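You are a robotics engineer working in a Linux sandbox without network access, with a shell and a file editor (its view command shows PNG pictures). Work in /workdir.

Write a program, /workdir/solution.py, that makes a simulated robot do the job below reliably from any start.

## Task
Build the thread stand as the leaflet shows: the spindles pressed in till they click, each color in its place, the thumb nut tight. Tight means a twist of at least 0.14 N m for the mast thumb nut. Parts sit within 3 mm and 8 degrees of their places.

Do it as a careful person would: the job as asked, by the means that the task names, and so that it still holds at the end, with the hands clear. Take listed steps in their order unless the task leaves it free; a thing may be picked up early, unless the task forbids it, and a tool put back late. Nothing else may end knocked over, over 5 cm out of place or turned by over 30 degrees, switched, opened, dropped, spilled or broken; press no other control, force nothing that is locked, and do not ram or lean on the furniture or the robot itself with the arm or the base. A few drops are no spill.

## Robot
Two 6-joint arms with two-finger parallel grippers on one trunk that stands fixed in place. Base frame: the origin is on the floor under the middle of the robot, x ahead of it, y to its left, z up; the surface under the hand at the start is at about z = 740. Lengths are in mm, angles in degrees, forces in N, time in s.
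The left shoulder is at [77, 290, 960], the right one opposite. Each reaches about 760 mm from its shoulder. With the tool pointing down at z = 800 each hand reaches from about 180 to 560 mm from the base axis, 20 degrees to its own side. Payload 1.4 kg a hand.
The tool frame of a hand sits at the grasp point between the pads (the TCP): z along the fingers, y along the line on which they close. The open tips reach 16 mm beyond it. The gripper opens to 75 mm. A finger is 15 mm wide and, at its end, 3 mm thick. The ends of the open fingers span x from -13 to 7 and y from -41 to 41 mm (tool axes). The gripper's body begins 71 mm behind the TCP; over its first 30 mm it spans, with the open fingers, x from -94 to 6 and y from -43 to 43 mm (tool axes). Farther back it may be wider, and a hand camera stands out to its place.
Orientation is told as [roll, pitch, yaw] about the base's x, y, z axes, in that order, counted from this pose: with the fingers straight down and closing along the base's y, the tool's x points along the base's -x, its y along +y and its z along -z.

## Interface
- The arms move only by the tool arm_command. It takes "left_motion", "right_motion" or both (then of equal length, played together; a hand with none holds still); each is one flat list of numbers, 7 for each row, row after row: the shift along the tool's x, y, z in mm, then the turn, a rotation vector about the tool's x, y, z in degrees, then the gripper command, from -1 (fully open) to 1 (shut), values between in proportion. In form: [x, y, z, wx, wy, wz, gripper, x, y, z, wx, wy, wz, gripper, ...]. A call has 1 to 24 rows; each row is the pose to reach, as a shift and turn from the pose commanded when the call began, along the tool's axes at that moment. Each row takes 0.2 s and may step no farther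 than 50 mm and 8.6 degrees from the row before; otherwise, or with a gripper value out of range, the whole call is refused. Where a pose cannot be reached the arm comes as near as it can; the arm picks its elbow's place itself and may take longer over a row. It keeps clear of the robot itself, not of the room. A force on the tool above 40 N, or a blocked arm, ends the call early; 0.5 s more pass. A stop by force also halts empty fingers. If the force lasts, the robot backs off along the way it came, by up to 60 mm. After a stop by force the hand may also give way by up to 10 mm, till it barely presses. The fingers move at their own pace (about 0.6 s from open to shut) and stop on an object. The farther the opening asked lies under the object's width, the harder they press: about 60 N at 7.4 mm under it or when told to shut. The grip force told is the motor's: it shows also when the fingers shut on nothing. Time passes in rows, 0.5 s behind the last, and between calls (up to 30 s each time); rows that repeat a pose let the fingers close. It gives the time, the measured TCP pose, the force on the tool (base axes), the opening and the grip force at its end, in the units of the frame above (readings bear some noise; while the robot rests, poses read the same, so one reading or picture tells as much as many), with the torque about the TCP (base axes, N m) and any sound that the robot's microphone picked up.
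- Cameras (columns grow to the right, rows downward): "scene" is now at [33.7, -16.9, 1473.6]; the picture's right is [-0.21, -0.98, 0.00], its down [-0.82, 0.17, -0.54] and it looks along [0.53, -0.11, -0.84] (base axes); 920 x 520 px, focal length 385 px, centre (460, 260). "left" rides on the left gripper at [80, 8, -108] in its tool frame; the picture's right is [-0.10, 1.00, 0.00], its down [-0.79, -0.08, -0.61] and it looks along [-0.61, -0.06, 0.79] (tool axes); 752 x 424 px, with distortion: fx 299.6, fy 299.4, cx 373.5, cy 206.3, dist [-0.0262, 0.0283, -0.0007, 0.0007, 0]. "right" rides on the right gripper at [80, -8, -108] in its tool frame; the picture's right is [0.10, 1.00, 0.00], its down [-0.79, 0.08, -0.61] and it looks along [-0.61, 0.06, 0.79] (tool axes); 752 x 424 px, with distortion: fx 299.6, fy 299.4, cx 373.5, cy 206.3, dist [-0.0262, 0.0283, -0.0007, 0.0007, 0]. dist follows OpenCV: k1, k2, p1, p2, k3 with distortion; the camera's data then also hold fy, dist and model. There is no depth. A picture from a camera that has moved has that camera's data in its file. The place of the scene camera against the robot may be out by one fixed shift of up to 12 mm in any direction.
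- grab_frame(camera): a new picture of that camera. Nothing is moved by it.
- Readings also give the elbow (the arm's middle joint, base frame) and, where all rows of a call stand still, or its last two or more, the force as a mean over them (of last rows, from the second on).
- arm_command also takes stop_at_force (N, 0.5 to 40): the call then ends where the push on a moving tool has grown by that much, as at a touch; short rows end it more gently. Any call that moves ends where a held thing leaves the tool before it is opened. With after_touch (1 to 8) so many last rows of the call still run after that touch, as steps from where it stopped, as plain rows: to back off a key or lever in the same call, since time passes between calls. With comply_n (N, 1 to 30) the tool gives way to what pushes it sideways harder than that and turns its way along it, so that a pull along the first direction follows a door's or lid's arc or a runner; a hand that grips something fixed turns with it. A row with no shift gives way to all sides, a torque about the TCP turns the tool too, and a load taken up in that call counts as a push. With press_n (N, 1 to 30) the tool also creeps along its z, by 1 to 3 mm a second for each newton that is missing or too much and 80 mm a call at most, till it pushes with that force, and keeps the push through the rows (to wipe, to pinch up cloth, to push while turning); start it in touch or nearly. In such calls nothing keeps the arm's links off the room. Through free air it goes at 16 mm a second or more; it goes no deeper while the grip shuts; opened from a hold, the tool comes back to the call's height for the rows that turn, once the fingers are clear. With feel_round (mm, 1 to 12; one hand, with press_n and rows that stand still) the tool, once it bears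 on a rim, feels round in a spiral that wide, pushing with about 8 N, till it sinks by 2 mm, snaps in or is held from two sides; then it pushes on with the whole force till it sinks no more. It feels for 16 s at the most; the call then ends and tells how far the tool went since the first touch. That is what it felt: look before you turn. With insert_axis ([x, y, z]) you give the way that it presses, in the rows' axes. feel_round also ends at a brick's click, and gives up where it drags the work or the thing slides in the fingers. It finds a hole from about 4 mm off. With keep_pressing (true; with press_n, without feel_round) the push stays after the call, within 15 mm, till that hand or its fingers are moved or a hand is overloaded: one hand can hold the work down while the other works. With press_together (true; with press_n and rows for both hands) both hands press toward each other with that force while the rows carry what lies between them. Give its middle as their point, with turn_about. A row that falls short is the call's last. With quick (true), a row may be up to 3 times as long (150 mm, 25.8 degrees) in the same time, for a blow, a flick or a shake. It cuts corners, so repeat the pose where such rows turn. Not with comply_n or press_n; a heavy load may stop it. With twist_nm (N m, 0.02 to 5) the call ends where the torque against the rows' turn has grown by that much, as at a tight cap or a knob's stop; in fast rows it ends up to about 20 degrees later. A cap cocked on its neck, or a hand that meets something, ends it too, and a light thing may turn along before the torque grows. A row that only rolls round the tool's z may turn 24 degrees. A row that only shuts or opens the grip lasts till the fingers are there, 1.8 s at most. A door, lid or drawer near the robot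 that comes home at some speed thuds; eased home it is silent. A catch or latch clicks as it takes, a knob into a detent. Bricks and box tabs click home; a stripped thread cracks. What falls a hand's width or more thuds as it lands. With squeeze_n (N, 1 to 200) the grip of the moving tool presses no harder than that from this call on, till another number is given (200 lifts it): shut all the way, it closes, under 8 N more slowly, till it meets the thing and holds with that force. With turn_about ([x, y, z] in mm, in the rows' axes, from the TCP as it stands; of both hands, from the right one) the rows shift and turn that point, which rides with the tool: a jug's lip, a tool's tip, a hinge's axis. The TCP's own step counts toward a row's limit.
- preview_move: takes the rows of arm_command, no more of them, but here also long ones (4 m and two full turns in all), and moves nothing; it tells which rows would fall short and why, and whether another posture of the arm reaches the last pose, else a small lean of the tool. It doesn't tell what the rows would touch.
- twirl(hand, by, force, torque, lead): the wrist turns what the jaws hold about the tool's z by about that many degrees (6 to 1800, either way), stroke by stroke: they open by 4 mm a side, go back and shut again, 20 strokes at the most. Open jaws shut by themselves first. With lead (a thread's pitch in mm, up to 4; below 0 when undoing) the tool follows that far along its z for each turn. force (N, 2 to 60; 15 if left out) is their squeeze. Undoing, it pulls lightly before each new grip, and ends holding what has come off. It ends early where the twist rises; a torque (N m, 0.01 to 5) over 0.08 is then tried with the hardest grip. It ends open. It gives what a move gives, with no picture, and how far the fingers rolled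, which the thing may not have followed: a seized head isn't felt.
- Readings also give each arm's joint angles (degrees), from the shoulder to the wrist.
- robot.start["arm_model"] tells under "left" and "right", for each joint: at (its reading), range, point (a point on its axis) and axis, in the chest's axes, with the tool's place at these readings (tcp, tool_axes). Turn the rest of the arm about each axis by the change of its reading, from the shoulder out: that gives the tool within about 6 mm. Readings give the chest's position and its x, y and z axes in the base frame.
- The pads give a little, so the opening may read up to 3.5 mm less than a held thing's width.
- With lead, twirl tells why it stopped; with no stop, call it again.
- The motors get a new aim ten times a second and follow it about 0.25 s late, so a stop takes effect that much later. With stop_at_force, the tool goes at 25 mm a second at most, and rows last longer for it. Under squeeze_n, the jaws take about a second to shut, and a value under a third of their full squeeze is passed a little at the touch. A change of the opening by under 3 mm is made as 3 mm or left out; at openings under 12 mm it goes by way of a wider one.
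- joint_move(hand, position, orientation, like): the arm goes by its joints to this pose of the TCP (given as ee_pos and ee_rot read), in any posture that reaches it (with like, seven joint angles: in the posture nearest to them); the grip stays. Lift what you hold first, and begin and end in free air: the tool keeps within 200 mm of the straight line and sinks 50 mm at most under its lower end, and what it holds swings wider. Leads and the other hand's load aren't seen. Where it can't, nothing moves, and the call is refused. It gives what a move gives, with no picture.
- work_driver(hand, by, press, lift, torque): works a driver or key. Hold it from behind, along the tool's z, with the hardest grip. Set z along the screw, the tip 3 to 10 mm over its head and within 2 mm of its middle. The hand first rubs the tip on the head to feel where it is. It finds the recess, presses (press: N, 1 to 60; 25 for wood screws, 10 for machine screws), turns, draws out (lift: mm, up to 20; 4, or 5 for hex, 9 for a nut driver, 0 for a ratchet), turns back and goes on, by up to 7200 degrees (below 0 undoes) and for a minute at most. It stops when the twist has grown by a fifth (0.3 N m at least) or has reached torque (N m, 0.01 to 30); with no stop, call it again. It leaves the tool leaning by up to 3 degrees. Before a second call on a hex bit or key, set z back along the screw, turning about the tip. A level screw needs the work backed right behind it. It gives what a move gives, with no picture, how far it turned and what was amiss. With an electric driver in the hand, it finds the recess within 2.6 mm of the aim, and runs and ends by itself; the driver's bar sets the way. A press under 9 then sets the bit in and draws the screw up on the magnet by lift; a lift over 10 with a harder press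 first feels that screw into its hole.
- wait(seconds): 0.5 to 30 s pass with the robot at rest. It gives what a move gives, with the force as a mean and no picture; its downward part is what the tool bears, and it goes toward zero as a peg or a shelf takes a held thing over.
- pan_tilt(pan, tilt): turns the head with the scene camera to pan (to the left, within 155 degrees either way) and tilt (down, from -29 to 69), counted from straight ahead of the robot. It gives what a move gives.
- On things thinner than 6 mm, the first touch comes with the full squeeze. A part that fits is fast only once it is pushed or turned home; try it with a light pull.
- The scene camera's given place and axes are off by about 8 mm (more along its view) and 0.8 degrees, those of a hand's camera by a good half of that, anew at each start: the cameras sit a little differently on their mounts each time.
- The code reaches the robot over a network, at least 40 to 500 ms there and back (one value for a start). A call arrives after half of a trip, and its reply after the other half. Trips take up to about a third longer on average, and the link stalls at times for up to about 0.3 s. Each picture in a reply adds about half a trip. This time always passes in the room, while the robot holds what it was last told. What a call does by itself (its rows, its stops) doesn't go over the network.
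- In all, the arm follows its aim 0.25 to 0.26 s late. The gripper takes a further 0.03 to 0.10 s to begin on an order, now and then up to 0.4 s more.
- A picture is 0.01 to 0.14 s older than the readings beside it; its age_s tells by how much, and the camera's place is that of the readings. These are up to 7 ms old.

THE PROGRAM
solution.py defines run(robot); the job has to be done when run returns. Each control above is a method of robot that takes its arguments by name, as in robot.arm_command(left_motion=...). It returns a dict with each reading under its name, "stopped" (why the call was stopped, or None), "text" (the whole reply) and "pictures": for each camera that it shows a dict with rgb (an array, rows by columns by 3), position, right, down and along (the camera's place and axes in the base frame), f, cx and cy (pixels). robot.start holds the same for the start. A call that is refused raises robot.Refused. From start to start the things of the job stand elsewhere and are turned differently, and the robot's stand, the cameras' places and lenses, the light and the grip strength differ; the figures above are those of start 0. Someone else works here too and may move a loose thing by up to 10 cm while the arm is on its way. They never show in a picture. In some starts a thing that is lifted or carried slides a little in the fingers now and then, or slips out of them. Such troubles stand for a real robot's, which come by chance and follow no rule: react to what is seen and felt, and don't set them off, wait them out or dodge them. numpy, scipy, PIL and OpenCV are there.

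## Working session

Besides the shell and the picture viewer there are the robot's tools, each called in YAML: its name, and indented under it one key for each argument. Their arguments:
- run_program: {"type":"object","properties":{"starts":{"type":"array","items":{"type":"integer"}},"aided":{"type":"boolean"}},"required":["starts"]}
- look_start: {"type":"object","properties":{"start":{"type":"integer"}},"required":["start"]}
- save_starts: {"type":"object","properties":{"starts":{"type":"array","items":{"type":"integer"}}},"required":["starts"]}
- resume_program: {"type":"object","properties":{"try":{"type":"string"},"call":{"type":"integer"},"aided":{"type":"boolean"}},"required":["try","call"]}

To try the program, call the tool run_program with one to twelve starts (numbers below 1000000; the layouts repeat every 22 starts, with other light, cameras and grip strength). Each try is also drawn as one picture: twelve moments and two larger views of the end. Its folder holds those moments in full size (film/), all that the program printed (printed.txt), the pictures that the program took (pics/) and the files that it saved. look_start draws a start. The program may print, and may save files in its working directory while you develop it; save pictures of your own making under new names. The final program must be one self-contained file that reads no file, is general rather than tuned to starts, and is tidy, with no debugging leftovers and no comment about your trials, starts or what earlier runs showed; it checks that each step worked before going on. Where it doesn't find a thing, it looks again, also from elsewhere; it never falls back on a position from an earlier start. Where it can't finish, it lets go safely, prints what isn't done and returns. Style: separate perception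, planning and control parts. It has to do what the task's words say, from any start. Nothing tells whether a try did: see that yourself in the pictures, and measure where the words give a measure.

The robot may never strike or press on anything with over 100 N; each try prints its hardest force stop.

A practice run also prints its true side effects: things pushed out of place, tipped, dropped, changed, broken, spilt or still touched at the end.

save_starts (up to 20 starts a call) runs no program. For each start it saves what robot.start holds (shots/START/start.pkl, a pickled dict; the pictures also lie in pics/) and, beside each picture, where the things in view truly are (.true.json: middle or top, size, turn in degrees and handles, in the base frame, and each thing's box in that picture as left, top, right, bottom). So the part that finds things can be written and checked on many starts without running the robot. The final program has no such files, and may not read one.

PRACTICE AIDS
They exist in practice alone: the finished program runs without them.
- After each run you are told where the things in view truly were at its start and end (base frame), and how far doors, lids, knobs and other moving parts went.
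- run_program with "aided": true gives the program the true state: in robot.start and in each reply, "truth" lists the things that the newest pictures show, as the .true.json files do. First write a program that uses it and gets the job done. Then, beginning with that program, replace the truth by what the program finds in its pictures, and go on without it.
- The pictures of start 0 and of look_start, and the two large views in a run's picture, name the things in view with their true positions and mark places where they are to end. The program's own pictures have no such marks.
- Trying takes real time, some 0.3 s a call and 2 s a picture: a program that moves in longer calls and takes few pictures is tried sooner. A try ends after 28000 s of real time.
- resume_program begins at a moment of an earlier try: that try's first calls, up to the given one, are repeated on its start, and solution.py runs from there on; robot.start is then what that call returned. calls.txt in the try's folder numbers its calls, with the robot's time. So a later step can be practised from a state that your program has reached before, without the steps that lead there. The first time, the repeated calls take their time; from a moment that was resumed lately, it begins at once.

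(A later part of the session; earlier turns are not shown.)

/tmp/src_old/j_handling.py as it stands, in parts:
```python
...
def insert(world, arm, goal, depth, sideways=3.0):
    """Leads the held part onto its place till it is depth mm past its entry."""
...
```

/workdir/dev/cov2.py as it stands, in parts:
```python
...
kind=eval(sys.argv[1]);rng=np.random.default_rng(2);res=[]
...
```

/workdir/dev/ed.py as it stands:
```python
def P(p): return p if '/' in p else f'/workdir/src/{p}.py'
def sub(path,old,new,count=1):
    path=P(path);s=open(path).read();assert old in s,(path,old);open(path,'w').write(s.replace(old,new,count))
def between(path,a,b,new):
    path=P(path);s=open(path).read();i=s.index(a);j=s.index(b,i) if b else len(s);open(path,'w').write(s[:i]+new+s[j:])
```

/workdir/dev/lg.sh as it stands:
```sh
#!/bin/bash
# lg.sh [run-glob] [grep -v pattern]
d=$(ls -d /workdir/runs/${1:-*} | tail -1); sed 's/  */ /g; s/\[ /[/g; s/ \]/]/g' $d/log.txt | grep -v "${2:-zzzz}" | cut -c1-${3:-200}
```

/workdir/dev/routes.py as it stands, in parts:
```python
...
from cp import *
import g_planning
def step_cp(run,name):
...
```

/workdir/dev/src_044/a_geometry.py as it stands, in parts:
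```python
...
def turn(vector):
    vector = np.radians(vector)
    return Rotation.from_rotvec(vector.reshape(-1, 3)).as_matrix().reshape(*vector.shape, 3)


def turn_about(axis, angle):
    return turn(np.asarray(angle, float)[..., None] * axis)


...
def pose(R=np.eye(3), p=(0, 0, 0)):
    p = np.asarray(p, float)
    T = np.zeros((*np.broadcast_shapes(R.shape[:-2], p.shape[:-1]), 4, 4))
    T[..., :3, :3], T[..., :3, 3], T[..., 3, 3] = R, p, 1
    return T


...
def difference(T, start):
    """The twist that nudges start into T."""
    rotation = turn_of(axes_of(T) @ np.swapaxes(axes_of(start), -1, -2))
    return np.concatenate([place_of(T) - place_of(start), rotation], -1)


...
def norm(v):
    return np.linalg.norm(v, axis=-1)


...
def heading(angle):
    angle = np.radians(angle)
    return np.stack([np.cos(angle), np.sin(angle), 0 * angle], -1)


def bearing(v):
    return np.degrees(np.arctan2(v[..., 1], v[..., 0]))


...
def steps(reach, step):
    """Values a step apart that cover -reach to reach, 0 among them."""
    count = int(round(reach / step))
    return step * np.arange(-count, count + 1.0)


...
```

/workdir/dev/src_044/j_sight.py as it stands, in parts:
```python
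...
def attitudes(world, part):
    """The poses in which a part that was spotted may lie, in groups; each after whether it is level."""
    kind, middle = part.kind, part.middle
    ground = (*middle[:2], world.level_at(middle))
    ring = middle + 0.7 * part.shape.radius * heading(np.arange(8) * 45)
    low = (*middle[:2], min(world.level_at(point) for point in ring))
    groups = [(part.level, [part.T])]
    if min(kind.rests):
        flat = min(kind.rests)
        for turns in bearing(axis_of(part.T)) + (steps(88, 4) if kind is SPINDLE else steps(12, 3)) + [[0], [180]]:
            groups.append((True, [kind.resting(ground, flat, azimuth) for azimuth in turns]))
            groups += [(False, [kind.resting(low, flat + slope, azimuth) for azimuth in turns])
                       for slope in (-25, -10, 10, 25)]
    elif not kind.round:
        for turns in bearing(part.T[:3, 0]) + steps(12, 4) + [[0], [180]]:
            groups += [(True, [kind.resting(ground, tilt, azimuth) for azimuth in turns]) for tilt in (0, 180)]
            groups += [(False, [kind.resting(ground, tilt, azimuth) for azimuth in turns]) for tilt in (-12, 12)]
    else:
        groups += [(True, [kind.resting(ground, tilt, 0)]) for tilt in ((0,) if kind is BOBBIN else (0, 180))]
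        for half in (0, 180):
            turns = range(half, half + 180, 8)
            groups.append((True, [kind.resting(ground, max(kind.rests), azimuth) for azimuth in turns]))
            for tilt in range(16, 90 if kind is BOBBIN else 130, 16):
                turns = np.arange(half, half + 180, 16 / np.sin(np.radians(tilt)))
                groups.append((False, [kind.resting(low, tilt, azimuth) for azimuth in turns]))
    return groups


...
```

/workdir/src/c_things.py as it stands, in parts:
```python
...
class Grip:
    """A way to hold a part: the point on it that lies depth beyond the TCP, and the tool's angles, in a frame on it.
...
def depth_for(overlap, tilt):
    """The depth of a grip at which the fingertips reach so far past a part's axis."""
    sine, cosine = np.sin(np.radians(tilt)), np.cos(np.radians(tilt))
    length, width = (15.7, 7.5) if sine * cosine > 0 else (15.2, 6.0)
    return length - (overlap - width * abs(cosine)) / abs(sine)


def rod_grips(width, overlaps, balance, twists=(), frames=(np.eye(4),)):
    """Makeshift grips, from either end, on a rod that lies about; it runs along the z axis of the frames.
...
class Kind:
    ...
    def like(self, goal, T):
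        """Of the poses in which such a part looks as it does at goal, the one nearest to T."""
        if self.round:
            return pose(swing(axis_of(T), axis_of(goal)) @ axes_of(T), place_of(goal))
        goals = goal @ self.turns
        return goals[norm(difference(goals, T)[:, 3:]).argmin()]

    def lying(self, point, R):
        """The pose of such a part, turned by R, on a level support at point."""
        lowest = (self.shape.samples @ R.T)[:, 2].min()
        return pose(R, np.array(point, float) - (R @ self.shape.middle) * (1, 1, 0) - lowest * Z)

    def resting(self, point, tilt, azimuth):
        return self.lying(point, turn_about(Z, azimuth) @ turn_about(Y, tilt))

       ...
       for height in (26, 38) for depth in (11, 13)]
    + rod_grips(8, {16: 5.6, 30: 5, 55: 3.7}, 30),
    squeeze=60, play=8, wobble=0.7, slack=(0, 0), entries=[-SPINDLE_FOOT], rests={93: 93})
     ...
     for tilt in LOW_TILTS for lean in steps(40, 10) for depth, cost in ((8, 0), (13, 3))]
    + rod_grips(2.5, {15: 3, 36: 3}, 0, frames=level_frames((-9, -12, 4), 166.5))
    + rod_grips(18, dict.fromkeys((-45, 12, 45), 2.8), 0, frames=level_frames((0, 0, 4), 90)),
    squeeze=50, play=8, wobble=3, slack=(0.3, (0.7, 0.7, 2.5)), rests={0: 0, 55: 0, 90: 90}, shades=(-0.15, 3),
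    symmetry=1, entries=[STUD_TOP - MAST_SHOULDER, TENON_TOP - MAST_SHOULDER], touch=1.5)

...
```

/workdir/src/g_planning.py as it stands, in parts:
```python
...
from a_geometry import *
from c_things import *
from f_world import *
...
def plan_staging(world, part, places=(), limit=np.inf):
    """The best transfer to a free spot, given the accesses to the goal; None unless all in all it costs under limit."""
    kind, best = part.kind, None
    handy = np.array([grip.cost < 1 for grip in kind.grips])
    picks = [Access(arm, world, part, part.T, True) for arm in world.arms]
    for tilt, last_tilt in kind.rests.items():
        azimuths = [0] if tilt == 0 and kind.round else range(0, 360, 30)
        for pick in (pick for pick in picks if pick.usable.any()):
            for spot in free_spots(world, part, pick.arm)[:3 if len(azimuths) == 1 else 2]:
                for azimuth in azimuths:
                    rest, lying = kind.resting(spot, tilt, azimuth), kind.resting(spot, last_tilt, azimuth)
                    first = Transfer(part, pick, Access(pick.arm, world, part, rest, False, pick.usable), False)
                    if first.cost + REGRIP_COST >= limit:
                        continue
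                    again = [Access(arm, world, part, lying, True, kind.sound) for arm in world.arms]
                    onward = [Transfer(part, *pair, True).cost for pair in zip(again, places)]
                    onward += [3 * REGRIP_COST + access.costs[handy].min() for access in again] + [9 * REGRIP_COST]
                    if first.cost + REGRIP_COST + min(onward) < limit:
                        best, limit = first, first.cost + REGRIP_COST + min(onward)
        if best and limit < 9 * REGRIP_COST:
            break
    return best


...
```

```bash
cd /workdir && export OMP_NUM_THREADS=1 OPENBLAS_NUM_THREADS=1 && python3 - <<'EOF'
import sys;sys.path.insert(0,'dev')
from ed import *
sub('c_things',"""rests={0: 0, 55: 0, 90: 90}, shades=(-0.15, 3),
    symmetry=1, entries=""","""rests={90: 90, 0: 0}, shades=(-0.15, 3), symmetry=1,
    entries=""")
between('j_sight',"    elif not kind.round:\n        for turns","    else:\n        groups += [(True, [kind.resting(ground, tilt, 0)])",'''    elif not kind.round:
        for turns in bearing(part.T[:3, 1]) + steps(12, 4) + [[-90], [90]]:
            groups += [(True, [kind.resting(ground, tilt, azimuth) for azimuth in turns]) for tilt in (0, 90, 180)]
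            groups += [(False, [kind.lying(low, R @ turn_about(Y, flip)) for R in turn_about(Z, turns) @ turn(slope)])
                       for flip in (0, 180) for slope in 14 * heading(np.arange(4) * 90)]
''')
EOF
timeout 560 python3 dev/cov2.py BAR 3 > v/bar.txt 2>&1 & timeout 560 python3 dev/cov2.py SPINDLE 6; wait; cat v/bar.txt
```

```text
start80 [-67.  15.   7.] az 94 0.0 NONE 2s
start80 [ 96. 186.   7.] az 33 0.0 r6(c0) t93[-157.  -14.] r9(c0) ok 9s
start80 [24. 91. 19.] az 68 12.0 r10(c15) t93[-157.  -14.] r9(c0) ok 9s
start80 [-85. 110.  10.] az 156 22.0 l6(c0) t93[-38. 486.] l10(c0) ok 18s
start80 [-92. 153.   2.] az 141 10.0 r6(c0) t93[-157.  -14.] r9(c0) ok 16s
start80 [ -7. 105.  22.] az 184 -4.0 l8(c0) t93[-38. 486.] l10(c0) ok 14s
start81 [ 25. 286.   7.] az 115 0.0 l6(c0) t93[-55. 507.] l9(c0) ok 9s
start81 [-21. 179.  17.] az 73 12.0 r7(c15) t93[-177.   48.] r10(c0) ok 10s
start81 [-15.  91.  23.] az 306 -2.0 l11(c-30) t93[-55. 507.] l12(c0) ok 15s
start81 [ 31. -64.  21.] az 186 -6.0 NONE 2s
start81 [-13. 258.  18.] az 158 -14.0 l9(c0) t93[-55. 507.] l9(c0) ok 8s
start81 [-106.   -2.   -4.] az 299 0.0 r5(c0) t93[-177.   48.] r9(c0) ok 14s
start83 [-46. 206.  17.] az 122 12.0 l13(c-30) t93[-149.  319.] l9(c0) ok 9s
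start83 [ 49. 174.  25.] az 36 24.0 l6(c0) t93[-149.  319.] l8(c0) ok 10s
start83 [-19. 194.  18.] az 164 -14.0 l9(c0) t93[-191. -221.] r9(c0) ok 8s
start83 [ 40. 321.   7.] az 139 0.0 l6(c0) t93[-149.  319.] l9(c0) ok 10s
start83 [-50. -25.  25.] az 276 0.0 l11(c0) ok 14s
start83 [-44.  40.  24.] az 62 0.0 l7(c0) t93[-149.  319.] l8(c0) ok 14s
start86 [ 15. -57.  23.] az 7 4.0 NONE 2s
start86 [-200.  192.   -4.] az 162 0.0 l9(c-30) t93[ 25. 473.] l10(c0) ok 12s
start86 [76. 59. 12.] az 181 -8.0 l6(c0) t93[-152.   32.] r11(c0) ok 22s
start86 [ 3. 52. 22.] az 207 -4.0 NONE 2s
start86 [-92. 254.   1.] az 347 -10.0 l5(c0) t93[ 25. 473.] l10(c0) ok 15s
start86 [-1. 30. 22.] az 200 -4.0 NONE 2s
start87 [32. 48. 20.] az 334 10.0 l7(c0) t93[-80. 469.] l12(c0) ok 15s
start87 [-39. -40.  25.] az 107 0.0 r11(c0) ok 7s
start87 [ 50. 184.   7.] az 40 0.0 l6(c15) t93[-80. 469.] l9(c0) ok 10s
start87 [-89.  36.   8.] az 140 18.0 l6(c0) t93[-80. 469.] l9(c0) ok 16s
start87 [-60. -17.  20.] az 2 -14.0 r6(c0) t93[-207.  -29.] r9(c0) ok 14s
start87 [ -87. -113.    2.] az 159 10.0 r9(c0) t93[-207.  -29.] r9(c0) ok 12s
start94 [ -2. 160.   7.] az 103 0.0 l11(c0) t93[-138.  236.] l9(c0) ok 6s
start94 [142.  95.   7.] az 21 0.0 l9(c30) t93[-138.  236.] l9(c0) ok 5s
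start94 [101. -55.   7.] az 277 0.0 r11(c-30) t93[-199.   97.] r9(c0) ok 5s
start94 [-97.  99.   8.] az 164 16.0 l5(c0) t93[-138.  236.] l9(c0) ok 19s
start94 [33. 43. 21.] az 312 8.0 l8(c0) t93[-138.  236.] l9(c0) ok 8s
start94 [ 87. 144.  10.] az 352 -6.0 l5(c0) t93[-138.  236.] l9(c0) ok 12s
start80 [ -17. -177.    4.] az 94 0 r5(c0) t0[  23. -274.] r5(c0) t0[  23. -274.] r5(c0) t0[  23. -274.] r5(c0) t0[  23. -274.] 52s
start80 [ -39. -237.    4.] az 221 180 r11(c-30) t90[   3. -274.] r5(c0) ok 5s
start80 [  88. -236.    4.] az 7 180 NONE 4s
start81 [ 110. -149.    4.] az 334 0 NONE 1s
start81 [ 111. -154.    4.] az 312 180 NONE 2s
start81 [ -18. -261.    4.] az 285 0 r13(c30) t90[-197.  248.] l4(c0) ok 5s
start83 [  22. -263.    4.] az 55 0 r5(c0) t0[ -92. -482.] r5(c0) t0[ -92. -482.] r5(c0) t0[ -92. -482.] r5(c0) t0[ -92. -482.] 48s
start83 [  41. -254.    4.] az 265 180 NONE 5s
start83 [ -69. -220.    4.] az 24 180 NONE 9s
start86 [  97. -165.    4.] az 262 180 NONE 3s
start86 [-139.  -95.   -7.] az 169 0 r5(c0) t0[  10. -287.] r5(c0) t0[  10. -287.] r5(c0) t0[  10. -287.] r5(c0) t0[  10. -287.] 57s
start86 [ 149. -113.    4.] az 288 0 r7(c0) t0[  10. -287.] r9(c15) t90[  10. -287.] r4(c0) ok 12s
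start87 [  96. -106.    4.] az 321 0 r8(c0) t0[-191. -330.] r11(c30) t90[-203.  251.] l3(c0) ok 11s
start87 [137. -17.   4.] az 156 180 NONE 1s
start87 [ -14. -311.    4.] az 88 180 NONE 5s
start94 [ -24. -301.    4.] az 24 0 r4(c0) t0[  -2. -285.] r4(c0) t0[  -2. -285.] r4(c0) t0[  -2. -285.] r4(c0) t0[  -2. -285.] 52s
start94 [286.  52.  -7.] az 16 0 NONE 1s
start94 [ 106. -216.    4.] az 57 0 r6(c15) t0[  -2. -285.] r5(c0) t0[  -2. -285.] r5(c0) t0[  -2. -285.] r5(c0) t0[  -2. -285.] 48s
```

```bash
cd /workdir && export OMP_NUM_THREADS=1 OPENBLAS_NUM_THREADS=1 && python3 - <<'EOF'
import sys;sys.path.insert(0,'dev')
from ed import *
sub('c_things',"""    + rod_grips(2.5, {15: 3""","""    + [Grip((-24, -8.4, 4), 2.5, depth_for(3, 90 - tilt), tilt, azimuth=-13.5, cost=5) for tilt in range(15, 51, 5)]
    + [Grip((-24, 8.4, -4), 2.5, depth_for(3, 45), 45, azimuth=13.5, makeshift=True, frame=pose(turn_about(X, 180)))]
    + rod_grips(2.5, {15: 3""")
sub('c_things',"""rests={90: 90, 0: 0}, shades=(-0.15, 3), symmetry=1,
    entries=""","""rests={0: 0, 90: 90, 180: 180}, shades=(-0.15, 3),
    symmetry=1, entries=""")
sub('c_things',"{16: 5.6, 30: 5, 55: 3.7}","{16: 5.6, 30: 5, 55: 3.7, 60: 2.6}")
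sub('g_planning',"lying, True, kind.sound) for arm in world.arms]","lying, True, kind.sound | handy) for arm in world.arms]")
EOF
timeout 560 python3 dev/cov2.py BAR 4
```

```text
start80 [ -17. -177.    4.] az 94 0 r7(c0) ok 0s
start80 [ -39. -237.    4.] az 221 180 r5(c0) t90[   3. -274.] r2(c0) ok 6s
start80 [  88. -236.    4.] az 7 180 r6(c0) t180[  23. -274.] r0(c0) t180[  23. -274.] r0(c0) t180[  23. -274.] r0(c0) t180[  23. -274.] 47s
start80 [ 110. -149.    4.] az 334 0 r11(c0) t0[  23. -274.] r5(c0) ok 3s
start81 [ 111. -154.    4.] az 312 180 r9(c15) t180[-197.  248.] l3(c0) t90[-155.  488.] l10(c0) t90[-155.  488.] l4(c0) ok 21s
start81 [ -18. -261.    4.] az 285 0 r7(c0) ok 0s
start81 [  97. -165.    4.] az 262 180 r8(c0) t180[-197.  248.] l3(c0) t90[-155.  488.] l10(c0) t90[-155.  488.] l4(c0) ok 19s
start81 [-139.  -95.   -7.] az 169 0 r5(c0) t0[-199. -272.] r6(c0) ok 10s
start83 [ 149. -113.    4.] az 288 0 NONE 2s
start83 [  96. -106.    4.] az 321 0 r9(c15) t0[-171. -281.] l8(c0) ok 3s
start83 [137. -17.   4.] az 156 180 NONE 1s
start83 [ -14. -311.    4.] az 88 180 r4(c0) t90[ -92. -482.] r3(c0) ok 6s
start86 [ -24. -301.    4.] az 24 0 r6(c0) ok 0s
start86 [286.  52.  -7.] az 16 0 NONE 1s
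start86 [ 106. -216.    4.] az 57 0 r6(c0) ok 0s
start86 [  98. -153.    4.] az 100 0 r7(c0) ok 0s
start87 [ -12. -209.    4.] az 21 180 r5(c0) t180[-191. -330.] r3(c0) t90[-191. -330.] r3(c0) ok 18s
start87 [ -39. -209.    4.] az 65 180 r5(c0) t180[-191. -330.] r3(c0) t90[-191. -330.] r3(c0) ok 19s
start87 [  69. -256.    4.] az 131 0 r6(c0) t0[-191. -330.] r7(c0) ok 8s
start87 [ -13. -314.    4.] az 25 0 r6(c0) ok 0s
start94 [  26. -230.    4.] az 199 180 r2(c0) t90[-183. -343.] r3(c0) ok 4s
start94 [  -9. -301.    4.] az 118 180 r3(c0) t90[-183. -343.] r3(c0) ok 5s
start94 [176. -26.   4.] az 281 0 NONE 1s
start94 [ 128. -251.    4.] az 249 0 r8(c0) t0[  -2. -285.] r6(c0) ok 4s
```

```bash
cd /workdir && python3 - <<'EOF'
import sys;sys.path.insert(0,'dev')
from ed import *
sub('g_planning',"                    if first.cost + REGRIP_COST >= limit:\n","                    if first.cost + REGRIP_COST >= limit or norm(difference(kind.like(lying, part.T), part.T)) < 15:\n")
EOF
dev/lg.sh "045_start103" "bear\|lookout" 150 | awk -F'[# ]' '$2>113 && $2<182' | head -60; sed -n 150,282p src/d_fitting.py
```

```text
#114 look 36 r sup 0.77/154 0.71/321 ign 0 tw [1. -1.9 0.6 -0. -0. -0.2]
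#114 recognise bobbin [36] sup [0.54] lvl True lead 0.52 ev 75 SURE [-134. 51. -5.] err[0.4 0.4 -0.2] tilt 0.1/0
#114 STEP ready clock 288.0 real 283 cpu 62
#117 base 0.7665072355137038 [0.4 -0.23 0. 0. 0. -0.02]
#117 moved? blue cone
#119 look 37 r sup 0.66/145 0.67/316 ign 0 tw [-0. -0.4 0.2 0.1 0. -0.1]
#119 recognise blue cone [37] sup [0.8] lvl True lead 0.76 ev 174 SURE [-139. -269. 20.] err[0.1 0.6 -0.] tilt 0.1/0
#119 PLAN bobbin [-134. 51. -5.] right final=True cost 0.4 az50 tilt25 lean-0 hold az0 tilt25 lean0 to [39. -80. 22.]
#123 look 38 r sup 0.73/168 0.74/268 ign 0 tw [0.1 -0.9 0.1 0. -0.1 -0.1]
#123 fit bobbin [38] 0.50/141 [0.2 -0.3 0.1 -0. -0. 0.] err[0.6 0. -0.1] tilt 0.1/0 base [0.2 0.1 -0.]
#125 look 39 r sup 0.70/156 0.69/220 ign 0 tw [-0.3 0. -0.2 -0.1 0. 0.]
#125 fit bobbin [39] 0.55/158 [0.6 0.5 0.1 0. -0. -0.] err[1.2 0.5 0.] tilt 0.2/0 base [0.2 0.1 -0.]
#130 closed bobbin w 19.6 g 16.2 off [-0.6 0.6 -0. 0.2 0.1 0.1]
#132 look 40 r sup 0.66/99 0.69/248 ign 0 tw [0.4 -0.1 0.6 0. -0.1 0.]
#132 fit bobbin [40] 0.50/100 [-0.1 -0.2 0.1 2.1 -1.9 -0.] err[1.1 0.7 0.6] tilt 2.4/1 base [0.2 0.1 0.]
#135 look 41 r sup 0.37/76 0.71/410 ign 0 tw [0.7 1.4 -0.4 -0. -0.1 -0.1]
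#138 look 42 l sup 0.64/89 0.65/224 ign 0 tw [4.4 -1.3 5.6 0.3 -0.8 0.4]
#138 fit bobbin [41, 42] 0.46/99 0.40/25 [-1.3 0. 0.6 -0.4 -1.8 0.3] err[0.2 1.8 2.5] tilt 1.1/3 base [0.2 0.1 -0.]
#138 measured 2 2 0.44
#138 line_up bobbin miss [1.2 -2.6 -12.2 0.7 -0.8 -0.] 
#143 look 43 r sup 0.48/41 0.72/435 ign 0 tw [-0. -0.2 0.5 0. 0. 0.]
#144 look 44 l sup 0.64/85 0.70/216 ign 0 tw [-0. -0.2 0. 0. 0. 0.1]
#144 fit bobbin [43, 44] 0.51/98 0.46/30 [-1.2 -0. 0.7 -0.2 -2.4 0.1] err[-0. 0.8 0.4] tilt 0.7/2 base [0.2 0.1 -0.]
#144 measured 2 2 0.46
#144 line_up bobbin miss [0.2 0.3 1.9 -0.3 0.6 0.] 
#146 slid off[0.1 -0.3 1.1 0.2 0.1 0.1] push[0.5 0.3 -1.1] F[-0.3 -0.9 0.1] w19.6
#150 look 45 r sup 0.41/85 0.75/385 ign 0 tw [-0.1 -0.2 -0.5 -0. 0. -0.1]
#151 look 46 l sup 0.63/92 0.70/184 ign 0 tw [-0.1 -0. 0. 0. 0. 0.]
#151 fit bobbin [45, 46] 0.60/135 0.62/89 [0.5 -0.3 0.6 -1. -2.1 -0.] err[0.5 -0.1 0.4] tilt 2.3/0 base [0.2 0.1 -0.]
#151 seated bobbin [0.48 -0.28 0.62 -1. -2.09 -0.] 0.6296689960750257 0.6359795133234408 [0.37 -0.1 0.6 -0.26 -1.79 -0.]
#151 STEP bobbin clock 361.8 real 367 cpu 69
#155 base 0.7748579953484841 [0.53 -0.34 0. 0. 0. 0.06]
#155 PLAN mast [134. 184. 14.] left final=True cost 7.4 az0 tilt30 lean30 hold az0 tilt90 lean0 to [39. 0. 10.]
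#159 look 47 l sup 0.62/99 0.72/53 ign 1 tw [-6.8 -6.1 -1. -0.6 0.5 1.2]
#159 fit mast [47] 0.68/179 [0.3 0.1 -0. 0. -0. 0.3] err[0.3 0.6 -0.] tilt 90.0/90 base [-0. 0. 0.]
#161 look 48 l sup 0.65/49 0.67/24 ign 1 tw [-1.6 -1.6 -0.4 0.1 0.2 0.]
#161 fit mast [48] 0.79/127 [0.4 0.4 -0. 0. -0. -0.1] err[0.7 1. -0.] tilt 90.0/90 base [-0. 0. 0.]
#169 closed mast w 15.1 g 54.2 off [0.9 0.1 0.9 0.1 0. 0.]
#170 rocked 4 11.2
#172 look 49 l sup 0.69/50 0.71/32 ign 1 tw [-0.5 -1.3 1.9 -0.1 0. 0.1]
#172 fit mast [49] 0.72/46 [-0.1 0. 0. -0.8 0.6 -0.2] err[1. 0.4 -0.8] tilt 89.7/90 base [-0. 0. 0.]
#175 look 50 l sup ign 3 tw [0. 0. 0. 0. 0. 0.]
#178 look 51 r sup 0.54/212 0.70/231 ign 1 tw [0. -0.8 0.6 -0.2 -0.2 -0.]
#178 fit mast [50, 51] 0.72/46 0.30/174 [0.2 -0.2 -0.6 0.1 0.4 -0.8] err[11.3 -9.9 1.8] tilt 3.9/5 base [0. 0.1 0.]
#178 measured 2 1 2.59
#178 line_up mast miss [3.9 -7.1 0.9 -2.7 -2.8 1.2] 


def scatter(shift, angle, axes=np.eye(3)):
    """The covariance of a twist with these spreads (numbers, or triples along the axes)."""
    return block_diag(*(axes * np.square(spread) @ axes.T for spread in (shift, angle)))


class Freedom:
    """A way in which things may be off: by a twist about the pivot with this covariance."""

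    def __init__(self, pivot, covariance):
        variances, directions = np.linalg.eigh(covariance)
        self.pivot, self.covariance, self.basis = pivot, covariance, directions * np.sqrt(variances.clip(0))


class Body:
    """A shape at a pose from which it may be off by its freedoms."""

    def __init__(self, shape, T, *freedoms):
        self.shape, self.T, self.freedoms = shape, T, freedoms


def displaced(T, freedoms, twists):
    for freedom in freedoms:
        T = moved(T, twists.get(freedom, np.zeros(6)), freedom.pivot)
    return T


class Outline:
    """The edges of a body that show in a view, and how fast they move with each of the freedoms."""

    SWELL = 0.45  # by how many pixels light and shade make things look stouter or slimmer

    def __init__(self, view, body, twists, freedoms, others, gap):
        self.view, self.body = view, body
        self.seen = view.at(displaced(view.camera, view.freedoms, twists))
        T = displaced(body.T, body.freedoms, twists)
        points, self.pixels, self.normals = visible_edges(self.seen, body.shape, T, others, gap)
        self.rates = np.zeros((len(points), 6 * len(freedoms)))
        for i, freedom in enumerate(freedoms):
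            sign = (freedom in body.freedoms) - (freedom in view.freedoms)
            if sign:
                pivot = freedom.pivot + twists.get(freedom, np.zeros(6))[:3]
                rates = sign * pixel_rates(self.seen, points, self.normals, pivot)
                self.rates[:, 6 * i:6 * i + 6] = rates @ freedom.basis

    @property
    def swell(self):
        outward = ((self.pixels - self.pixels.mean(0)) * self.normals).sum(1)
        return self.SWELL * np.tanh(outward / 2)


def outlines(views, bodies, twists, freedoms, others, gap):
    placed = [(body.shape, displaced(body.T, body.freedoms, twists)) for body in bodies]
    every = [Outline(view, body, twists, freedoms, [*others, *placed[:i], *placed[i + 1:]], gap)
             for view in views for i, body in enumerate(bodies) if body not in view.ignored]
    return [outline for outline in every if len(outline.pixels)]


def search(view, bodies, twists, freedom, reach, others=(), gap=3.0):
    """Slides the bodies' edges over the picture by one freedom. Gives the best match's score and twists."""
    seen = outlines([view], bodies, twists, [freedom], others, gap)
    if sum(len(outline.pixels) for outline in seen) < 8:
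        return 0.0, twists
    pixels, normals, rates = (np.concatenate([getattr(outline, name) for outline in seen])
                              for name in ("pixels", "normals", "rates"))
    shift, score = best_shift(view, pixels, normals, int(reach))
    values = np.linalg.solve(rates.T @ rates + np.eye(6), rates.T @ normals @ shift)
    return score, {**twists, freedom: twists.get(freedom, 0) + freedom.basis @ values}


def best_of(scored, count):
    return [entry[1:] if len(entry) > 2 else entry[1] for entry in sorted(scored, key=lambda entry: -entry[0])[:count]]


class Fit:
    """The twists of the views' and the bodies' freedoms at which the bodies' edges lie on those in the pictures."""

    def __init__(self, views, bodies, twists, others=(), blurs=(4, 2, 1, 0.6), gap=3.0, only=None):
        self.freedoms = only or list(dict.fromkeys(freedom for each in (*views, *bodies) for freedom in each.freedoms))
        basis = block_diag(*(freedom.basis for freedom in self.freedoms))
        stacked = np.concatenate([twists.get(each, np.zeros(6)) for each in self.freedoms])
        self.values = np.linalg.pinv(basis, 1e-6) @ stacked
        self.twists, self.information = twists, np.eye(len(basis))
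        for blur in blurs:
            self.outlines = outlines(views, bodies, self.twists, self.freedoms, others, gap)
            if self.outlines:
                self._improve(blur)
                self.twists = {**twists, **dict(zip(self.freedoms, (basis @ self.values).reshape(-1, 6)))}

    def _improve(self, blur):
        candidates = [edge_candidates(each.view, each.pixels, each.normals, int(2.5 * blur + 1.5))
                      for each in self.outlines]
        offsets, clear = map(np.concatenate, zip(*candidates))
        rates = np.c_[np.concatenate([outline.rates for outline in self.outlines]),
                      block_diag(*(outline.swell[:, None] for outline in self.outlines))]
        counts = np.array([len(outline.pixels) for outline in self.outlines])
        weights = np.repeat(1 / (1 + counts / 50), counts) / blur ** 2
        values = np.r_[self.values, np.zeros(len(counts))]
        change = 0 * values
        for _ in range(5):
            miss = offsets - (rates @ change)[:, None]
            likely = clear * np.exp(-0.5 * (miss / blur) ** 2)
            share = likely / (likely.sum(1, keepdims=True) + 0.15)
            weighted = rates.T * share.sum(1) * weights
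            self.information = weighted @ rates + np.eye(len(values))
            wanted = (share * offsets).sum(1) / (share.sum(1) + 1e-9)
            change = np.linalg.solve(self.information, weighted @ wanted - values)
        self.values = (values + change)[:len(self.values)]
        found = (clear * np.exp(-0.5 * (miss / 0.8) ** 2)).max(1)
        for outline, matches in zip(self.outlines, np.split(found, counts.cumsum())):
            outline.matches = matches

    def pose(self, body):
        return displaced(body.T, body.freedoms, self.twists)

    def covariance(self, freedom):
        block = slice(6 * self.freedoms.index(freedom), 6 * self.freedoms.index(freedom) + 6)
        return freedom.basis @ np.linalg.inv(self.information)[block, block] @ freedom.basis.T

    def matches(self, body=None, view=None):
        """For each edge point that should show, how well it does (0 to 1)."""
        return np.concatenate([[], *(outline.matches for outline in self.outlines
                                     if body in (None, outline.body) and view in (None, outline.view))])

    def support(self, body=None, view=None):
        """The share of the edges that show where they should; a few points alone count for little."""
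        matches = self.matches(body, view)
        return matches.sum() / (len(matches) + 8)

    @property
    def merit(self):
        return self.support() - 0.003 * self.values @ self.values
```

```bash
cd /workdir && dev/lg.sh "045_start103" "bear\|lookout" 150 | awk -F'[# ]' '$2<114' | grep " l \|MISHAP\|recogn" | head -50; dev/lg.sh "045_start103" "bear\|lookout" 150 | awk -F'[# ]' '$2>180 && $2<215' | head -24
```

```text
#9 look 0 l sup 0.69/134 0.69/333 ign 0 tw [-7.6 8.4 -5.5 3.1 0.3 -1.1]
#11 look 1 l sup 0.65/133 0.71/388 ign 0 tw [-0.1 -0.9 0.1 0. -0. -0.1]
#14 look 2 l sup 0.64/156 0.68/349 ign 0 tw [0.8 0.4 0.8 -0.2 0. 0.1]
#26 look 6 l sup 0.73/76 ign 1 tw [11.1 5.7 16.6 -0.1 -1.4 0.7]
#26 recognise cone holder [6] sup [0.52] lvl True lead 0.44 ev 64 SURE [80. 399. 4.] err[27. 1.6 0.7] tilt 0.2/0
#29 look 7 l sup 0.82/210 0.70/326 ign 0 tw [-3.5 -4.4 -0. -0.4 -0.3 -0.2]
#29 recognise cone holder [7] sup [0.62] lvl True lead 0.70 ev 118 SURE [-70. 321. 14.] err[0.6 0.1 0.4] tilt 0.1/0
#32 look 8 l sup 0.48/85 ign 1 tw [4.2 -4.8 -0.3 -0.1 -0.2 -0.1]
#32 recognise cone holder [8] sup [0.65] lvl False lead 0.20 ev 67 - [202. 280. 22.] err[24.2 -3.9 7.6] tilt 1.2/0
#35 look 9 l sup 0.24/79 0.41/276 ign 1 tw [-11.3 5.4 -6. 0.3 -0.6 -1.3]
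#35 recognise cone holder [8, 9] sup [0.04 0.67] lvl True lead 0.62 ev 93 - [183. 286. 15.] err[5.5 2. 0.9] tilt 0.1/0
#38 recognise cone holder [8, 9, 10] sup [0.06 0.67 0.54] lvl True lead 0.89 ev 156 - [181. 288. 14.] err[3.2 4.3 0.1] tilt 0.1/0
#40 recognise red cone [11] sup [0.76] lvl True lead 0.61 ev 166 SURE [-129. -99. 20.] err[0.4 0.4 -0.1] tilt 0.1/0
#42 recognise bobbin [12] sup [0.39] lvl False lead 0.05 ev 12 - [-132. -185. -0.] err[2.7 -235.6 4.9] tilt 24.4/0
#45 recognise bobbin [12, 13] sup [0.33 0.44] lvl False lead 1.00 ev 24 - [-137. -191. 1.] err[-2.2 -242.2 6.] tilt 24.2/0
#49 recognise bobbin [12, 13, 14] sup [0.33 0.44 0.] lvl False lead 0.00 ev 0 - [-137. -190. 2.] err[-2.2 -241.4 7.1] tilt 21.7/0
#51 recognise yellow cone [15] sup [0.56] lvl True lead 0.71 ev 105 SURE [33. -187. 31.] err[0.8 -0.1 -0.1] tilt 0.2/0
#53 recognise thumb nut [16] sup [0.64] lvl True lead 0.18 ev 71 - [-39. -199. 8.] err[0. -0.1 0.6] tilt 0.0/0
#56 recognise thumb nut [16, 17] sup [0.64 0.69] lvl True lead 0.35 ev 142 SURE [-39. -199. 8.] err[0.1 -0.1 0.6] tilt 0.1/0
#58 recognise blue cone [18] sup [0.18] lvl True lead 0.00 ev 0 - [-87. -202. 20.] err[52.7 68. 0.1] tilt 0.0/0
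#64 recognise blue cone [19] sup [0.81] lvl True lead 0.76 ev 178 SURE [-139. -270. 20.] err[-0.1 0.4 -0.] tilt 0.0/0
#68 recognise cone holder [20] sup [0.51] lvl True lead 0.00 ev 0 - [-141. -269. 3.] err[-70.4 -590.2 -10.7] tilt 0.0/0
#71 recognise cone holder [21] sup [0.42] lvl False lead 0.89 ev 37 - [-94. -240. 2.] err[-23.9 -560.9 -11.8] tilt 120.8/0
#74 recognise cone holder [21, 22] sup [0.4 0.1] lvl False lead 0.47 ev 19 - [-96. -240. 5.] err[-25.5 -561. -9.5] tilt 120.6/0
#77 look 23 l sup 0.53/84 ign 1 tw [1.3 -0.9 1.5 0. -0.1 -0.1]
#77 recognise cone holder [23] sup [0.38] lvl False lead 0.19 ev 25 - [213. 275. 16.] err[35.1 -8.6 2.1] tilt 8.3/0
#79 look 24 l sup 0.40/125 0.44/216 ign 0 tw [-4.7 1.4 -7.1 0.3 -0.1 -0.9]
#79 recognise cone holder [23, 24] sup [0.13 0.57] lvl False lead 0.52 ev 51 - [189. 284. 19.] err[12. -0.4 4.7] tilt 2.3/0
#82 recognise cone holder [23, 24, 25] sup [0.14 0.53 0.12] lvl False lead 0.58 ev 34 - [191. 282. 18.] err[13.1 -1.7 4.5] tilt 3.4/0
#85 look 26 l sup 0.72/83 ign 1 tw [1.1 0.1 0.6 -0. -0.2 0.1]
#85 recognise cone holder [26] sup [0.33] lvl False lead 0.12 ev 24 - [64. 402. 13.] err[10.7 5.4 10.1] tilt 31.5/0
#88 look 27 l sup 0.54/44 ign 2 tw [-4.4 -10.1 -4.4 -1.5 0.6 -0.8]
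#88 recognise cone holder [26, 27] sup [0.26 0.21] lvl False lead 0.14 ev 13 - [66. 404. 6.] err[12.7 7.4 2.8] tilt 76.9/0
#91 look 28 l sup 0.43/63 0.67/207 ign 0 tw [-10.8 0. -8.7 0.1 1. 0.2]
#94 recognise cone holder [29] sup [0.22] lvl False lead 0.70 ev 1 - [289. -279. 20.] err[111.8 -563. 5.5] tilt 86.8/0
#96 look 30 l sup 0.63/145 0.68/296 ign 0 tw [0.7 0.8 -0.3 0.1 -0. 0.1]
#98 look 31 l sup 0.44/91 ign 1 tw [-1.8 0.2 -2.6 0.1 0.3 -0.1]
#98 recognise cone holder [31] sup [0.64] lvl False lead 0.74 ev 73 - [194. 282. 17.] err[16.4 -2.1 3.2] tilt 2.5/0
#100 look 32 l sup 0.42/142 0.38/212 ign 0 tw [-0.6 -1.8 1.4 -0.3 -1.2 -0.2]
#100 recognise cone holder [31, 32] sup [0.65 0.53] lvl False lead 0.51 ev 143 SURE [189. 283. 21.] err[11. -1. 6.7] tilt 2.4/0
#106 recognise bobbin [33] sup [0.4] lvl True lead 0.00 ev 0 - [-146. -258. -5.] err[-11.8 -308.6 -0.2] tilt 0.0/0
#109 recognise bobbin [34] sup [0.14] lvl True lead 0.00 ev 0 - [-67. -203. -5.] err[67.8 -254.1 -0.] tilt 0.0/0
#111 recognise bobbin [35] sup [0.13] lvl True lead 0.00 ev 0 - [-67. -201. -5.] err[67.4 -252.3 -0.] tilt 0.0/0
#185 look 52 l sup ign 3 tw [0. 0. 0. 0. 0. 0.]
#186 look 53 r sup 0.56/209 0.71/225 ign 1 tw [0. -0.1 0. -0. -0. -0.]
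#188 look 54 r sup 0.56/129 0.65/297 0.36/42 ign 0 tw [0.1 -0.7 0.2 -0.1 -0.1 0.]
#190 look 55 r sup 0.54/127 0.56/267 0.62/35 ign 0 tw [0.1 0.7 0.6 0.1 -0. -0.2]
#190 fit mast [52, 53, 54, 55] 0.80/46 0.31/172 0.21/156 0.17/158 [-0.1 -0.1 -0.1 0.1 1.1 -0.7] err[12.8 -11. 4.3] tilt 0.9/1 base [0. 0.1 0.]
#190 measured 4 1 2.56
#190 line_up mast miss [1.8 -0.5 0.7 -0.3 -0.9 0.1] 
#210 look 56 l sup ign 3 tw [0. 0. 0. 0. 0. 0.]
#213 look 57 r sup 0.54/209 0.72/207 ign 1 tw [0.2 -0.4 0.1 -0.1 -0. -0.]
#213 fit mast [56, 57] 0.81/46 0.33/167 [-0.5 -0.1 -0.1 0.1 1. -0.6] err[12.4 -11.6 8.1] tilt 0.1/2 base [0.4 0.7 0.2]
#213 measured 2 1 2.56
#213 line_up mast miss [-0.1 1.2 -0.1 -0.1 0. 0.4] 
```

```bash
cd /workdir && ls dev/*.py | tr '\n' ' '; sed -n 1,40p dev/shots.py 2>/dev/null; sed -n 1,148p src/d_fitting.py
```

```text
dev/aided.py dev/ba0.py dev/build.py dev/built_038.py dev/built_044.py dev/cal.py dev/cal2.py dev/cal3.py dev/cal4.py dev/cal5.py dev/cal6.py dev/cov2.py dev/cp.py dev/ctl.py dev/dbg.py dev/dims.py dev/dims2.py dev/ed.py dev/fake.py dev/fingers.py dev/fr.py dev/inject.py dev/kin.py dev/lab.py dev/lint.py dev/mastcov.py dev/mastwhy.py dev/mont.py dev/mv.py dev/offline.py dev/ov.py dev/push_test.py dev/rec_test.py dev/routes.py dev/solution_dev.py dev/st.py dev/sv.py dev/t.py dev/tracing.py dev/vis.py dev/wrap.py import copy
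import cv2
import numpy as np
from scipy.linalg import block_diag
from a_geometry import *

# ======================================================================== perception: pictures and shape fitting


class View:
    """A picture, the pose of its camera and how that may be off, and what is known to stand in front of the things."""

    def __init__(self, picture):
        self.rgb = picture["rgb"].astype(np.float32)
        self.light = cv2.GaussianBlur(self.rgb ** 2 / 160, (0, 0), 0.7)
        self.focal = np.array([picture["f"], picture.get("fy", picture["f"])])
        self.centre = np.array([picture["cx"], picture["cy"]]) - 0.5
        self.distortion = picture.get("dist", np.zeros(5))
        axes = np.c_[picture["right"], picture["down"], picture["along"]]
        self.camera = pose(turn(turn_of(axes)), picture["position"])
        self.blocked = np.zeros(self.rgb.shape[:2], np.uint8)
        self.occluders, self.freedoms, self.ignored, self._edge_maps = [], [], [], []

    def at(self, camera):
        view = copy.copy(self)
        view.camera = camera
        return view

    @property
    def eye(self):
        return self.camera[:3, 3]

    def _distorted(self, xy):
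        k1, k2, p1, p2, k3 = self.distortion
        x, y = xy[..., 0], xy[..., 1]
        r2 = np.minimum(x * x + y * y, 4)
        gain = 1 + r2 * (k1 + r2 * (k2 + r2 * k3))
        return np.stack([x * gain + 2 * p1 * x * y + p2 * (r2 + 2 * x * x),
                         y * gain + 2 * p2 * x * y + p1 * (r2 + 2 * y * y)], -1)

    def local(self, points):
        return (np.asarray(points, float) - self.eye) @ self.camera[:3, :3]

    def project(self, points):
        p = self.local(points)
        return self.centre + self.focal * self._distorted((p[..., :2] / np.maximum(p[..., 2:], 1)).clip(-20, 20))

    def ray(self, pixels):
        seen = (np.asarray(pixels, float) - self.centre) / self.focal
        xy = seen
        for _ in range(6):
            xy = xy + seen - self._distorted(xy)
        return unit(np.concatenate([xy, np.ones_like(xy[..., :1])], -1)) @ self.camera[:3, :3].T

    def on_level(self, pixels, z):
        ray = self.ray(pixels)
        return self.eye + ray * ((z - self.eye[2]) / np.minimum(ray[..., 2:], -1e-3))

    def scale(self, point):
        """Pixels per mm at this point."""
        return self.focal[0] / max(self.local(point)[2], 20)

    def silhouette(self, shape, T, grow=0):
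        mask = np.zeros_like(self.blocked)
        for corners in shape.corners:
            points = apply(T, corners)
            if (self.local(points)[:, 2] > 10).all():
                cv2.fillConvexPoly(mask, cv2.convexHull(np.rint(self.project(points)).astype(np.int32)), 1)
        return cv2.dilate(mask, np.ones((2 * grow + 1,) * 2, np.uint8))

    def is_free(self, pixels):
        height, width = self.blocked.shape
        u, v = np.rint(pixels).astype(int).T
        inside = (u > 2) & (v > 2) & (u < width - 3) & (v < height - 3)
        return inside & (self.blocked[v.clip(0, height - 1), u.clip(0, width - 1)] == 0)

    def colours(self, pixels):
        pixels = np.asarray(pixels, np.float32)
        rows = pixels.reshape(len(pixels), -1, 2)
        values = cv2.remap(self.light, rows, None, cv2.INTER_LINEAR, borderMode=cv2.BORDER_REPLICATE)
        return values.reshape(*pixels.shape[:-1], 3)

    def edge_maps(self):
        """For eight directions, how clear an edge runs across that direction near each pixel (0 to 1)."""
        if not self._edge_maps:
            image = np.log(cv2.GaussianBlur(self.rgb, (0, 0), 1.0) + 40)
            du, dv = (cv2.Sobel(image, cv2.CV_32F, i, 1 - i, scale=1 / 8) for i in (1, 0))
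            uu, uv, vv = (du * du).sum(2), (du * dv).sum(2), (dv * dv).sum(2)
            for angle in np.arange(8) * np.pi / 8:
                c, s = np.float32(np.cos(angle)), np.float32(np.sin(angle))
                across = c * c * uu + 2 * c * s * uv + s * s * vv
                clear = np.maximum(4 * across - 3 * (uu + vv), 0) / (uu + vv + 0.05 ** 2)
                self._edge_maps.append(cv2.GaussianBlur(clear, (0, 0), 1.0))
        return self._edge_maps


def visible_edges(view, shape, T, others=(), gap=3.0):
    """Edge points of the shape at T that show in the view: their places, pixels and pixel normals."""
    eye = apply(inverse(T), view.eye)
    points, directions = shape.edges(eye, gap / view.scale(T[:3, 3]))
    world = apply(T, points)
    pixels = view.project(world)
    keep = view.is_free(pixels) & (view.local(world)[:, 2] > 20)
    keep[keep] = ~shape.hides(eye, points[keep])
    for other, where in [*others, *view.occluders]:
        to_other = inverse(where)
        keep[keep] = ~other.hides(apply(to_other, view.eye), apply(to_other, world[keep]), margin=0.3)
    cells = np.floor(pixels[keep] * 2 / gap) @ (1, 4096)  # edges that are seen end on would crowd into a few pixels
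    keep = np.flatnonzero(keep)[np.unique(cells, return_index=True)[1]]
    along = unit(view.project(world[keep] + 0.1 * directions[keep] @ T[:3, :3].T) - pixels[keep])
    return world[keep], pixels[keep], along[:, ::-1] * (-1, 1)


def edge_candidates(view, pixels, normals, reach, count=4):
    """The clearest edges along each normal: their offsets in pixels and their clearness (0 to 1)."""
    offsets = np.arange(-reach - 1, reach + 1.1, 0.5)
    line = pixels[:, None] + offsets[None, :, None] * normals[:, None]
    aside = normals[:, None, ::-1] * (-1.2, 1.2)
    left, middle, right = (view.colours(line + k * aside) for k in (-1, 0, 1))
    profile = (left + middle + right) / 3
    slope = np.linalg.norm(profile[:, 2:] - profile[:, :-2], axis=2)
    sideways = np.linalg.norm(right - left, axis=2)[:, 1:-1] / 2.4
    contrast = np.maximum(slope - sideways, 0) / (profile[:, 1:-1].mean(2) + 15)
    before, here, after = slope[:, :-2], slope[:, 1:-1], slope[:, 2:]
    clear = (contrast ** 2 / (contrast ** 2 + 0.09 ** 2))[:, 1:-1] * ((here > before) & (here >= after))
    exact = offsets[2:-2] + 0.25 * ((after - before) / np.maximum(2 * here - before - after, 1e-6)).clip(-1, 1)
    best = np.argsort(-clear, axis=1)[:, :count]
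    return np.take_along_axis(exact, best, 1), np.take_along_axis(clear, best, 1)


def pixel_rates(view, points, normals, pivot):
    """How far the points move along their normals, in pixels, for each part of a twist about the pivot."""
    p = view.local(points)
    n = normals * view.focal / p[:, 2:]
    rate = np.c_[n, -(n * p[:, :2]).sum(1) / p[:, 2]] @ view.camera[:3, :3].T
    return np.c_[rate, np.radians(np.cross(points - pivot, rate))]


def best_shift(view, pixels, normals, reach):
    """The shift of the picture points that lays them best on edges, and the mean clearness there."""
    shifts = steps(reach, 1 + reach // 24).astype(int)
    bins = np.rint(np.arctan2(normals[:, 1], normals[:, 0]) * 8 / np.pi).astype(int) % 8
    height, width = view.blocked.shape
    u, v = np.rint(pixels).astype(int).T
    u, v = (u[:, None, None] + shifts).clip(0, width - 1), (v[:, None, None] + shifts[:, None]).clip(0, height - 1)
    score = sum((edges[v[bins == i], u[bins == i]] * (view.blocked[v[bins == i], u[bins == i]] == 0)).sum(0)
                for i, edges in enumerate(view.edge_maps())) / len(pixels)
    row, column = np.unravel_index(score.argmax(), score.shape)
```

```bash
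cd /workdir && cat dev/ov.py dev/fake.py | head -60; sed -n 36,45p src/c_shapes.py
```

```text
"ov.py run idx cols scale [box]: shots with the fitted items"
import sys;sys.path[:0]=['/workdir/src','/workdir/dev']
from dbg import *
from c_things import *
SH={k.name:k.shape for k in (BOBBIN,NUT,HOLDER,CONE,SPINDLE,MAST,BAR)};SH['base']=BASE
S=pickle.load(open(sys.argv[1]+'/shots.pkl','rb'));idx=eval(sys.argv[2]);cols=int(sys.argv[3]);sc=float(sys.argv[4]);box=eval(sys.argv[5]) if len(sys.argv)>5 else None
ims=[]
for i in idx:
    v=load_view(S[i]);its=[(BOARD,np.eye(4))]+[(SH[n],T) for n,T in S[i]['items']]
    b=box
    if box and len(box)==2: b=around(v,box[0],box[1])
    ims.append(draw(v,its,sc,b,S[i]['cam']!='scene',f"{i} {S[i]['tag']}",its))
mont(ims,cols,'/workdir/v/m.png')
"kinematic stand-in for the robot, for catching coding errors"
import sys,os,pickle,cv2
sys.path[:0]=['/workdir/src','/workdir/dev']
import e_calibration,c_things
e_calibration.find_camera_mount=lambda v,side,o:c_things.camera_mount(side)
from offline import *
from scipy.spatial.transform import Rotation
TN={BOBBIN:'wound bobbin',NUT:'mast thumb nut',MAST:'square mast'}
COL={BOBBIN:(110,80,140),NUT:(30,30,30),HOLDER:(235,235,235),SPINDLE:(90,90,90),MAST:(120,120,125),BAR:(230,230,230),'red':(160,60,55),'blue':(67,98,150),'yellow':(201,167,60)}
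class Fake:
    class Refused(Exception): pass
    def __init__(s,i):
        s.w,s.o=make(i);s.st=pickle.load(open(f'/workdir/shots/{i}/start.pkl','rb'));s.clock=0;s.held={'left':None,'right':None};s.op={'left':75.,'right':75.}
        s.T={h:pose(Rotation.from_euler('xyz',s.st[h+'_ee_rot'],degrees=True).as_matrix()@DOWN,s.st[h+'_ee_pos']) for h in s.op};s.aim=dict(s.T);s.W=at(*-s.o);s.heard='';s.start=s.reply()
    def reply(s):
        r=dict(stopped=None,text=s.heard,clock=s.clock,pictures={});s.heard=''
        for h,T in s.T.items(): r.update({h+'_ee_pos':place_of(T).round(1).tolist(),h+'_ee_rot':Rotation.from_matrix(axes_of(T)@DOWN).as_euler('xyz',degrees=True).round(1).tolist(),h+'_grip_width':s.op[h],h+'_grip_force':0,h+'_ft_force':[0,0,0],h+'_ft_torque':[0,0,0]})
        r['truth']=[dict(name=p.colour+' thread cone' if p.colour else TN.get(p.kind,p.name),centre=(apply(p.T,(0,0,29) if p.colour else p.shape.middle)+s.o).round().tolist(),yaw=float(bearing(axis_of(p.T))),tilt=round(float(angle_between(axis_of(p.T),Z)))) for p in s.w.parts]
        return r
    def go(s,h,T):
        s.aim[h]=T
        if s.held[h]:
            p,ih=s.held[h];P=s.W@T@ih;seats=[(BOBBIN_SEAT,{BOBBIN:0}),(MAST_SEAT,{MAST:0,BAR:191,NUT:199})]+[(q,{SPINDLE:0,HOLDER:4,CONE:8}) for q in SPINDLE_SEATS]
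            for S,d in seats:
                if p.kind in d and norm((p.T-S)[:2,3])<3 and P[2,3]<S[2,3]+d[p.kind]+p.kind.entry+(5.5 if p.kind is NUT else 0):
                    if p.kind is SPINDLE and P[2,3]<S[2,3]-8: s.heard='heard: snap'
                    G=p.kind.like(S,p.T);G[2,3]=max(P[2,3],S[2,3]+d[p.kind]+(5.5 if p.kind is NUT else 0));T=inverse(s.W)@G@inverse(ih)
            p.T=s.W@T@ih
        s.T[h]=T
    def joint_move(s,hand,position,orientation,like=None):
        s.go(hand,pose(Rotation.from_euler('xyz',orientation,degrees=True).as_matrix()@DOWN,position));s.clock+=2;return s.reply()
    def pan_tilt(s,pan,tilt): return s.reply()
    def wait(s,seconds): return s.reply()
    def arm_command(s,left_motion=None,right_motion=None,**k):
        h='left' if left_motion else 'right';R=np.array(left_motion or right_motion).reshape(-1,7);A=s.aim[h];prev=np.eye(4);assert len(R)<=24
        for r in R:
            D=pose(turn(r[3:6]),r[:3]);d=difference(D,prev);prev=D
            if norm(d[:3])>50 or norm(d[3:])>8.6: raise s.Refused(f'row too long {d}')
            s.go(h,A@D)
        want=(1-R[-1,6])/2*75;s.clock+=.2*len(R)+.5
        if s.held[h] and want>s.op[h]:
            p=s.held[h][0];s.held[h]=None
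            if p.kind.round and 5<angle_between(axis_of(p.T),Z)<40: p.T=settled(p,p.T)
        if not s.held[h]:
            s.op[h]=want
            if want<1:
                tool=s.W@s.T[h]
        return self.outline([(xs[i], ys[j], z) for i, j in ((0, 0), (0, 1), (1, 1), (1, 0))])

    def box(self, xs, ys, zs, foot=True):
        for z in zs[0 if foot else 1:]:
            self.rectangle(xs, ys, z)
        for x, y in zip(*grid(xs, ys)):
            self.outline([(x, y, z) for z in zs], closed=False)
        return self.block(xs, ys, zs)

    def rim(self, radius, z, centre=(0, 0)):
```

```bash
cd /workdir && export OMP_NUM_THREADS=1 && python3 dev/ov.py runs/045_start103 "[6,7,8,26]" 2 1; cat dev/dbg.py | head -30
```

```text
import sys,pickle,cv2,numpy as np
sys.path[:0]=['/workdir/src','/workdir/dev']
from a_geometry import *
from c_shapes import *
from d_fitting import *
from mont import mont,lab
np.set_printoptions(precision=2,suppress=True,linewidth=170)
def draw(view,items,scale=1.,box=None,flip=True,text='',others=()):
    im=view.rgb.clip(0,255).astype(np.uint8)
    if box is None: box=(0,0,im.shape[1],im.shape[0])
    x0,y0,x1,y1=[int(v) for v in box]
    im=cv2.copyMakeBorder(im,400,400,400,400,cv2.BORDER_CONSTANT)[y0+400:y1+400,x0+400:x1+400]
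    im=cv2.resize(im,None,fx=scale,fy=scale,interpolation=cv2.INTER_CUBIC)
    cols=[(255,0,0),(0,255,255),(255,0,255),(0,255,0),(255,255,0)]
    for k,(shape,T) in enumerate(items):
        p,px,n=visible_edges(view,shape,T,[o for o in others if o[1] is not T])
        for u,v in (px-(x0,y0)+.5)*scale-.5: cv2.circle(im,(int(round(u*4)),int(round(v*4))),3,cols[k%5],-1,cv2.LINE_AA,2)
    if flip: im=im[::-1,::-1]
    return lab(im,text)
def around(view,p,r):
    u,v=view.project(np.array(p,float));return (int(u-r),int(v-r),int(u-r)+2*r,int(v-r)+2*r)
def refine(make,g,groups,prior,gsig=3.,blurs=(2,1,.7,.6,.6),others=lambda T:(),gap=3.):
    """make(g,view)->Shape; groups: list of [views,T,expected]; joint fit of the shape numbers g (dict) and the poses"""
    names=list(g);g0=np.array([g[n] for n in names],float);x=g0.copy();K=len(x)
    for blur in blurs:
        H=np.eye(K)/gsig**2;b=-(x-g0)/gsig**2;back=[];rs=[]
        for grp in groups:
            views,T,exp=grp[:3];Js=[];Os=[];Cs=[]
            for v in views:
                sh=make(dict(zip(names,x)),v);eye=apply(inverse(T),v.eye);sp=gap/v.scale(T[:3,3])
```

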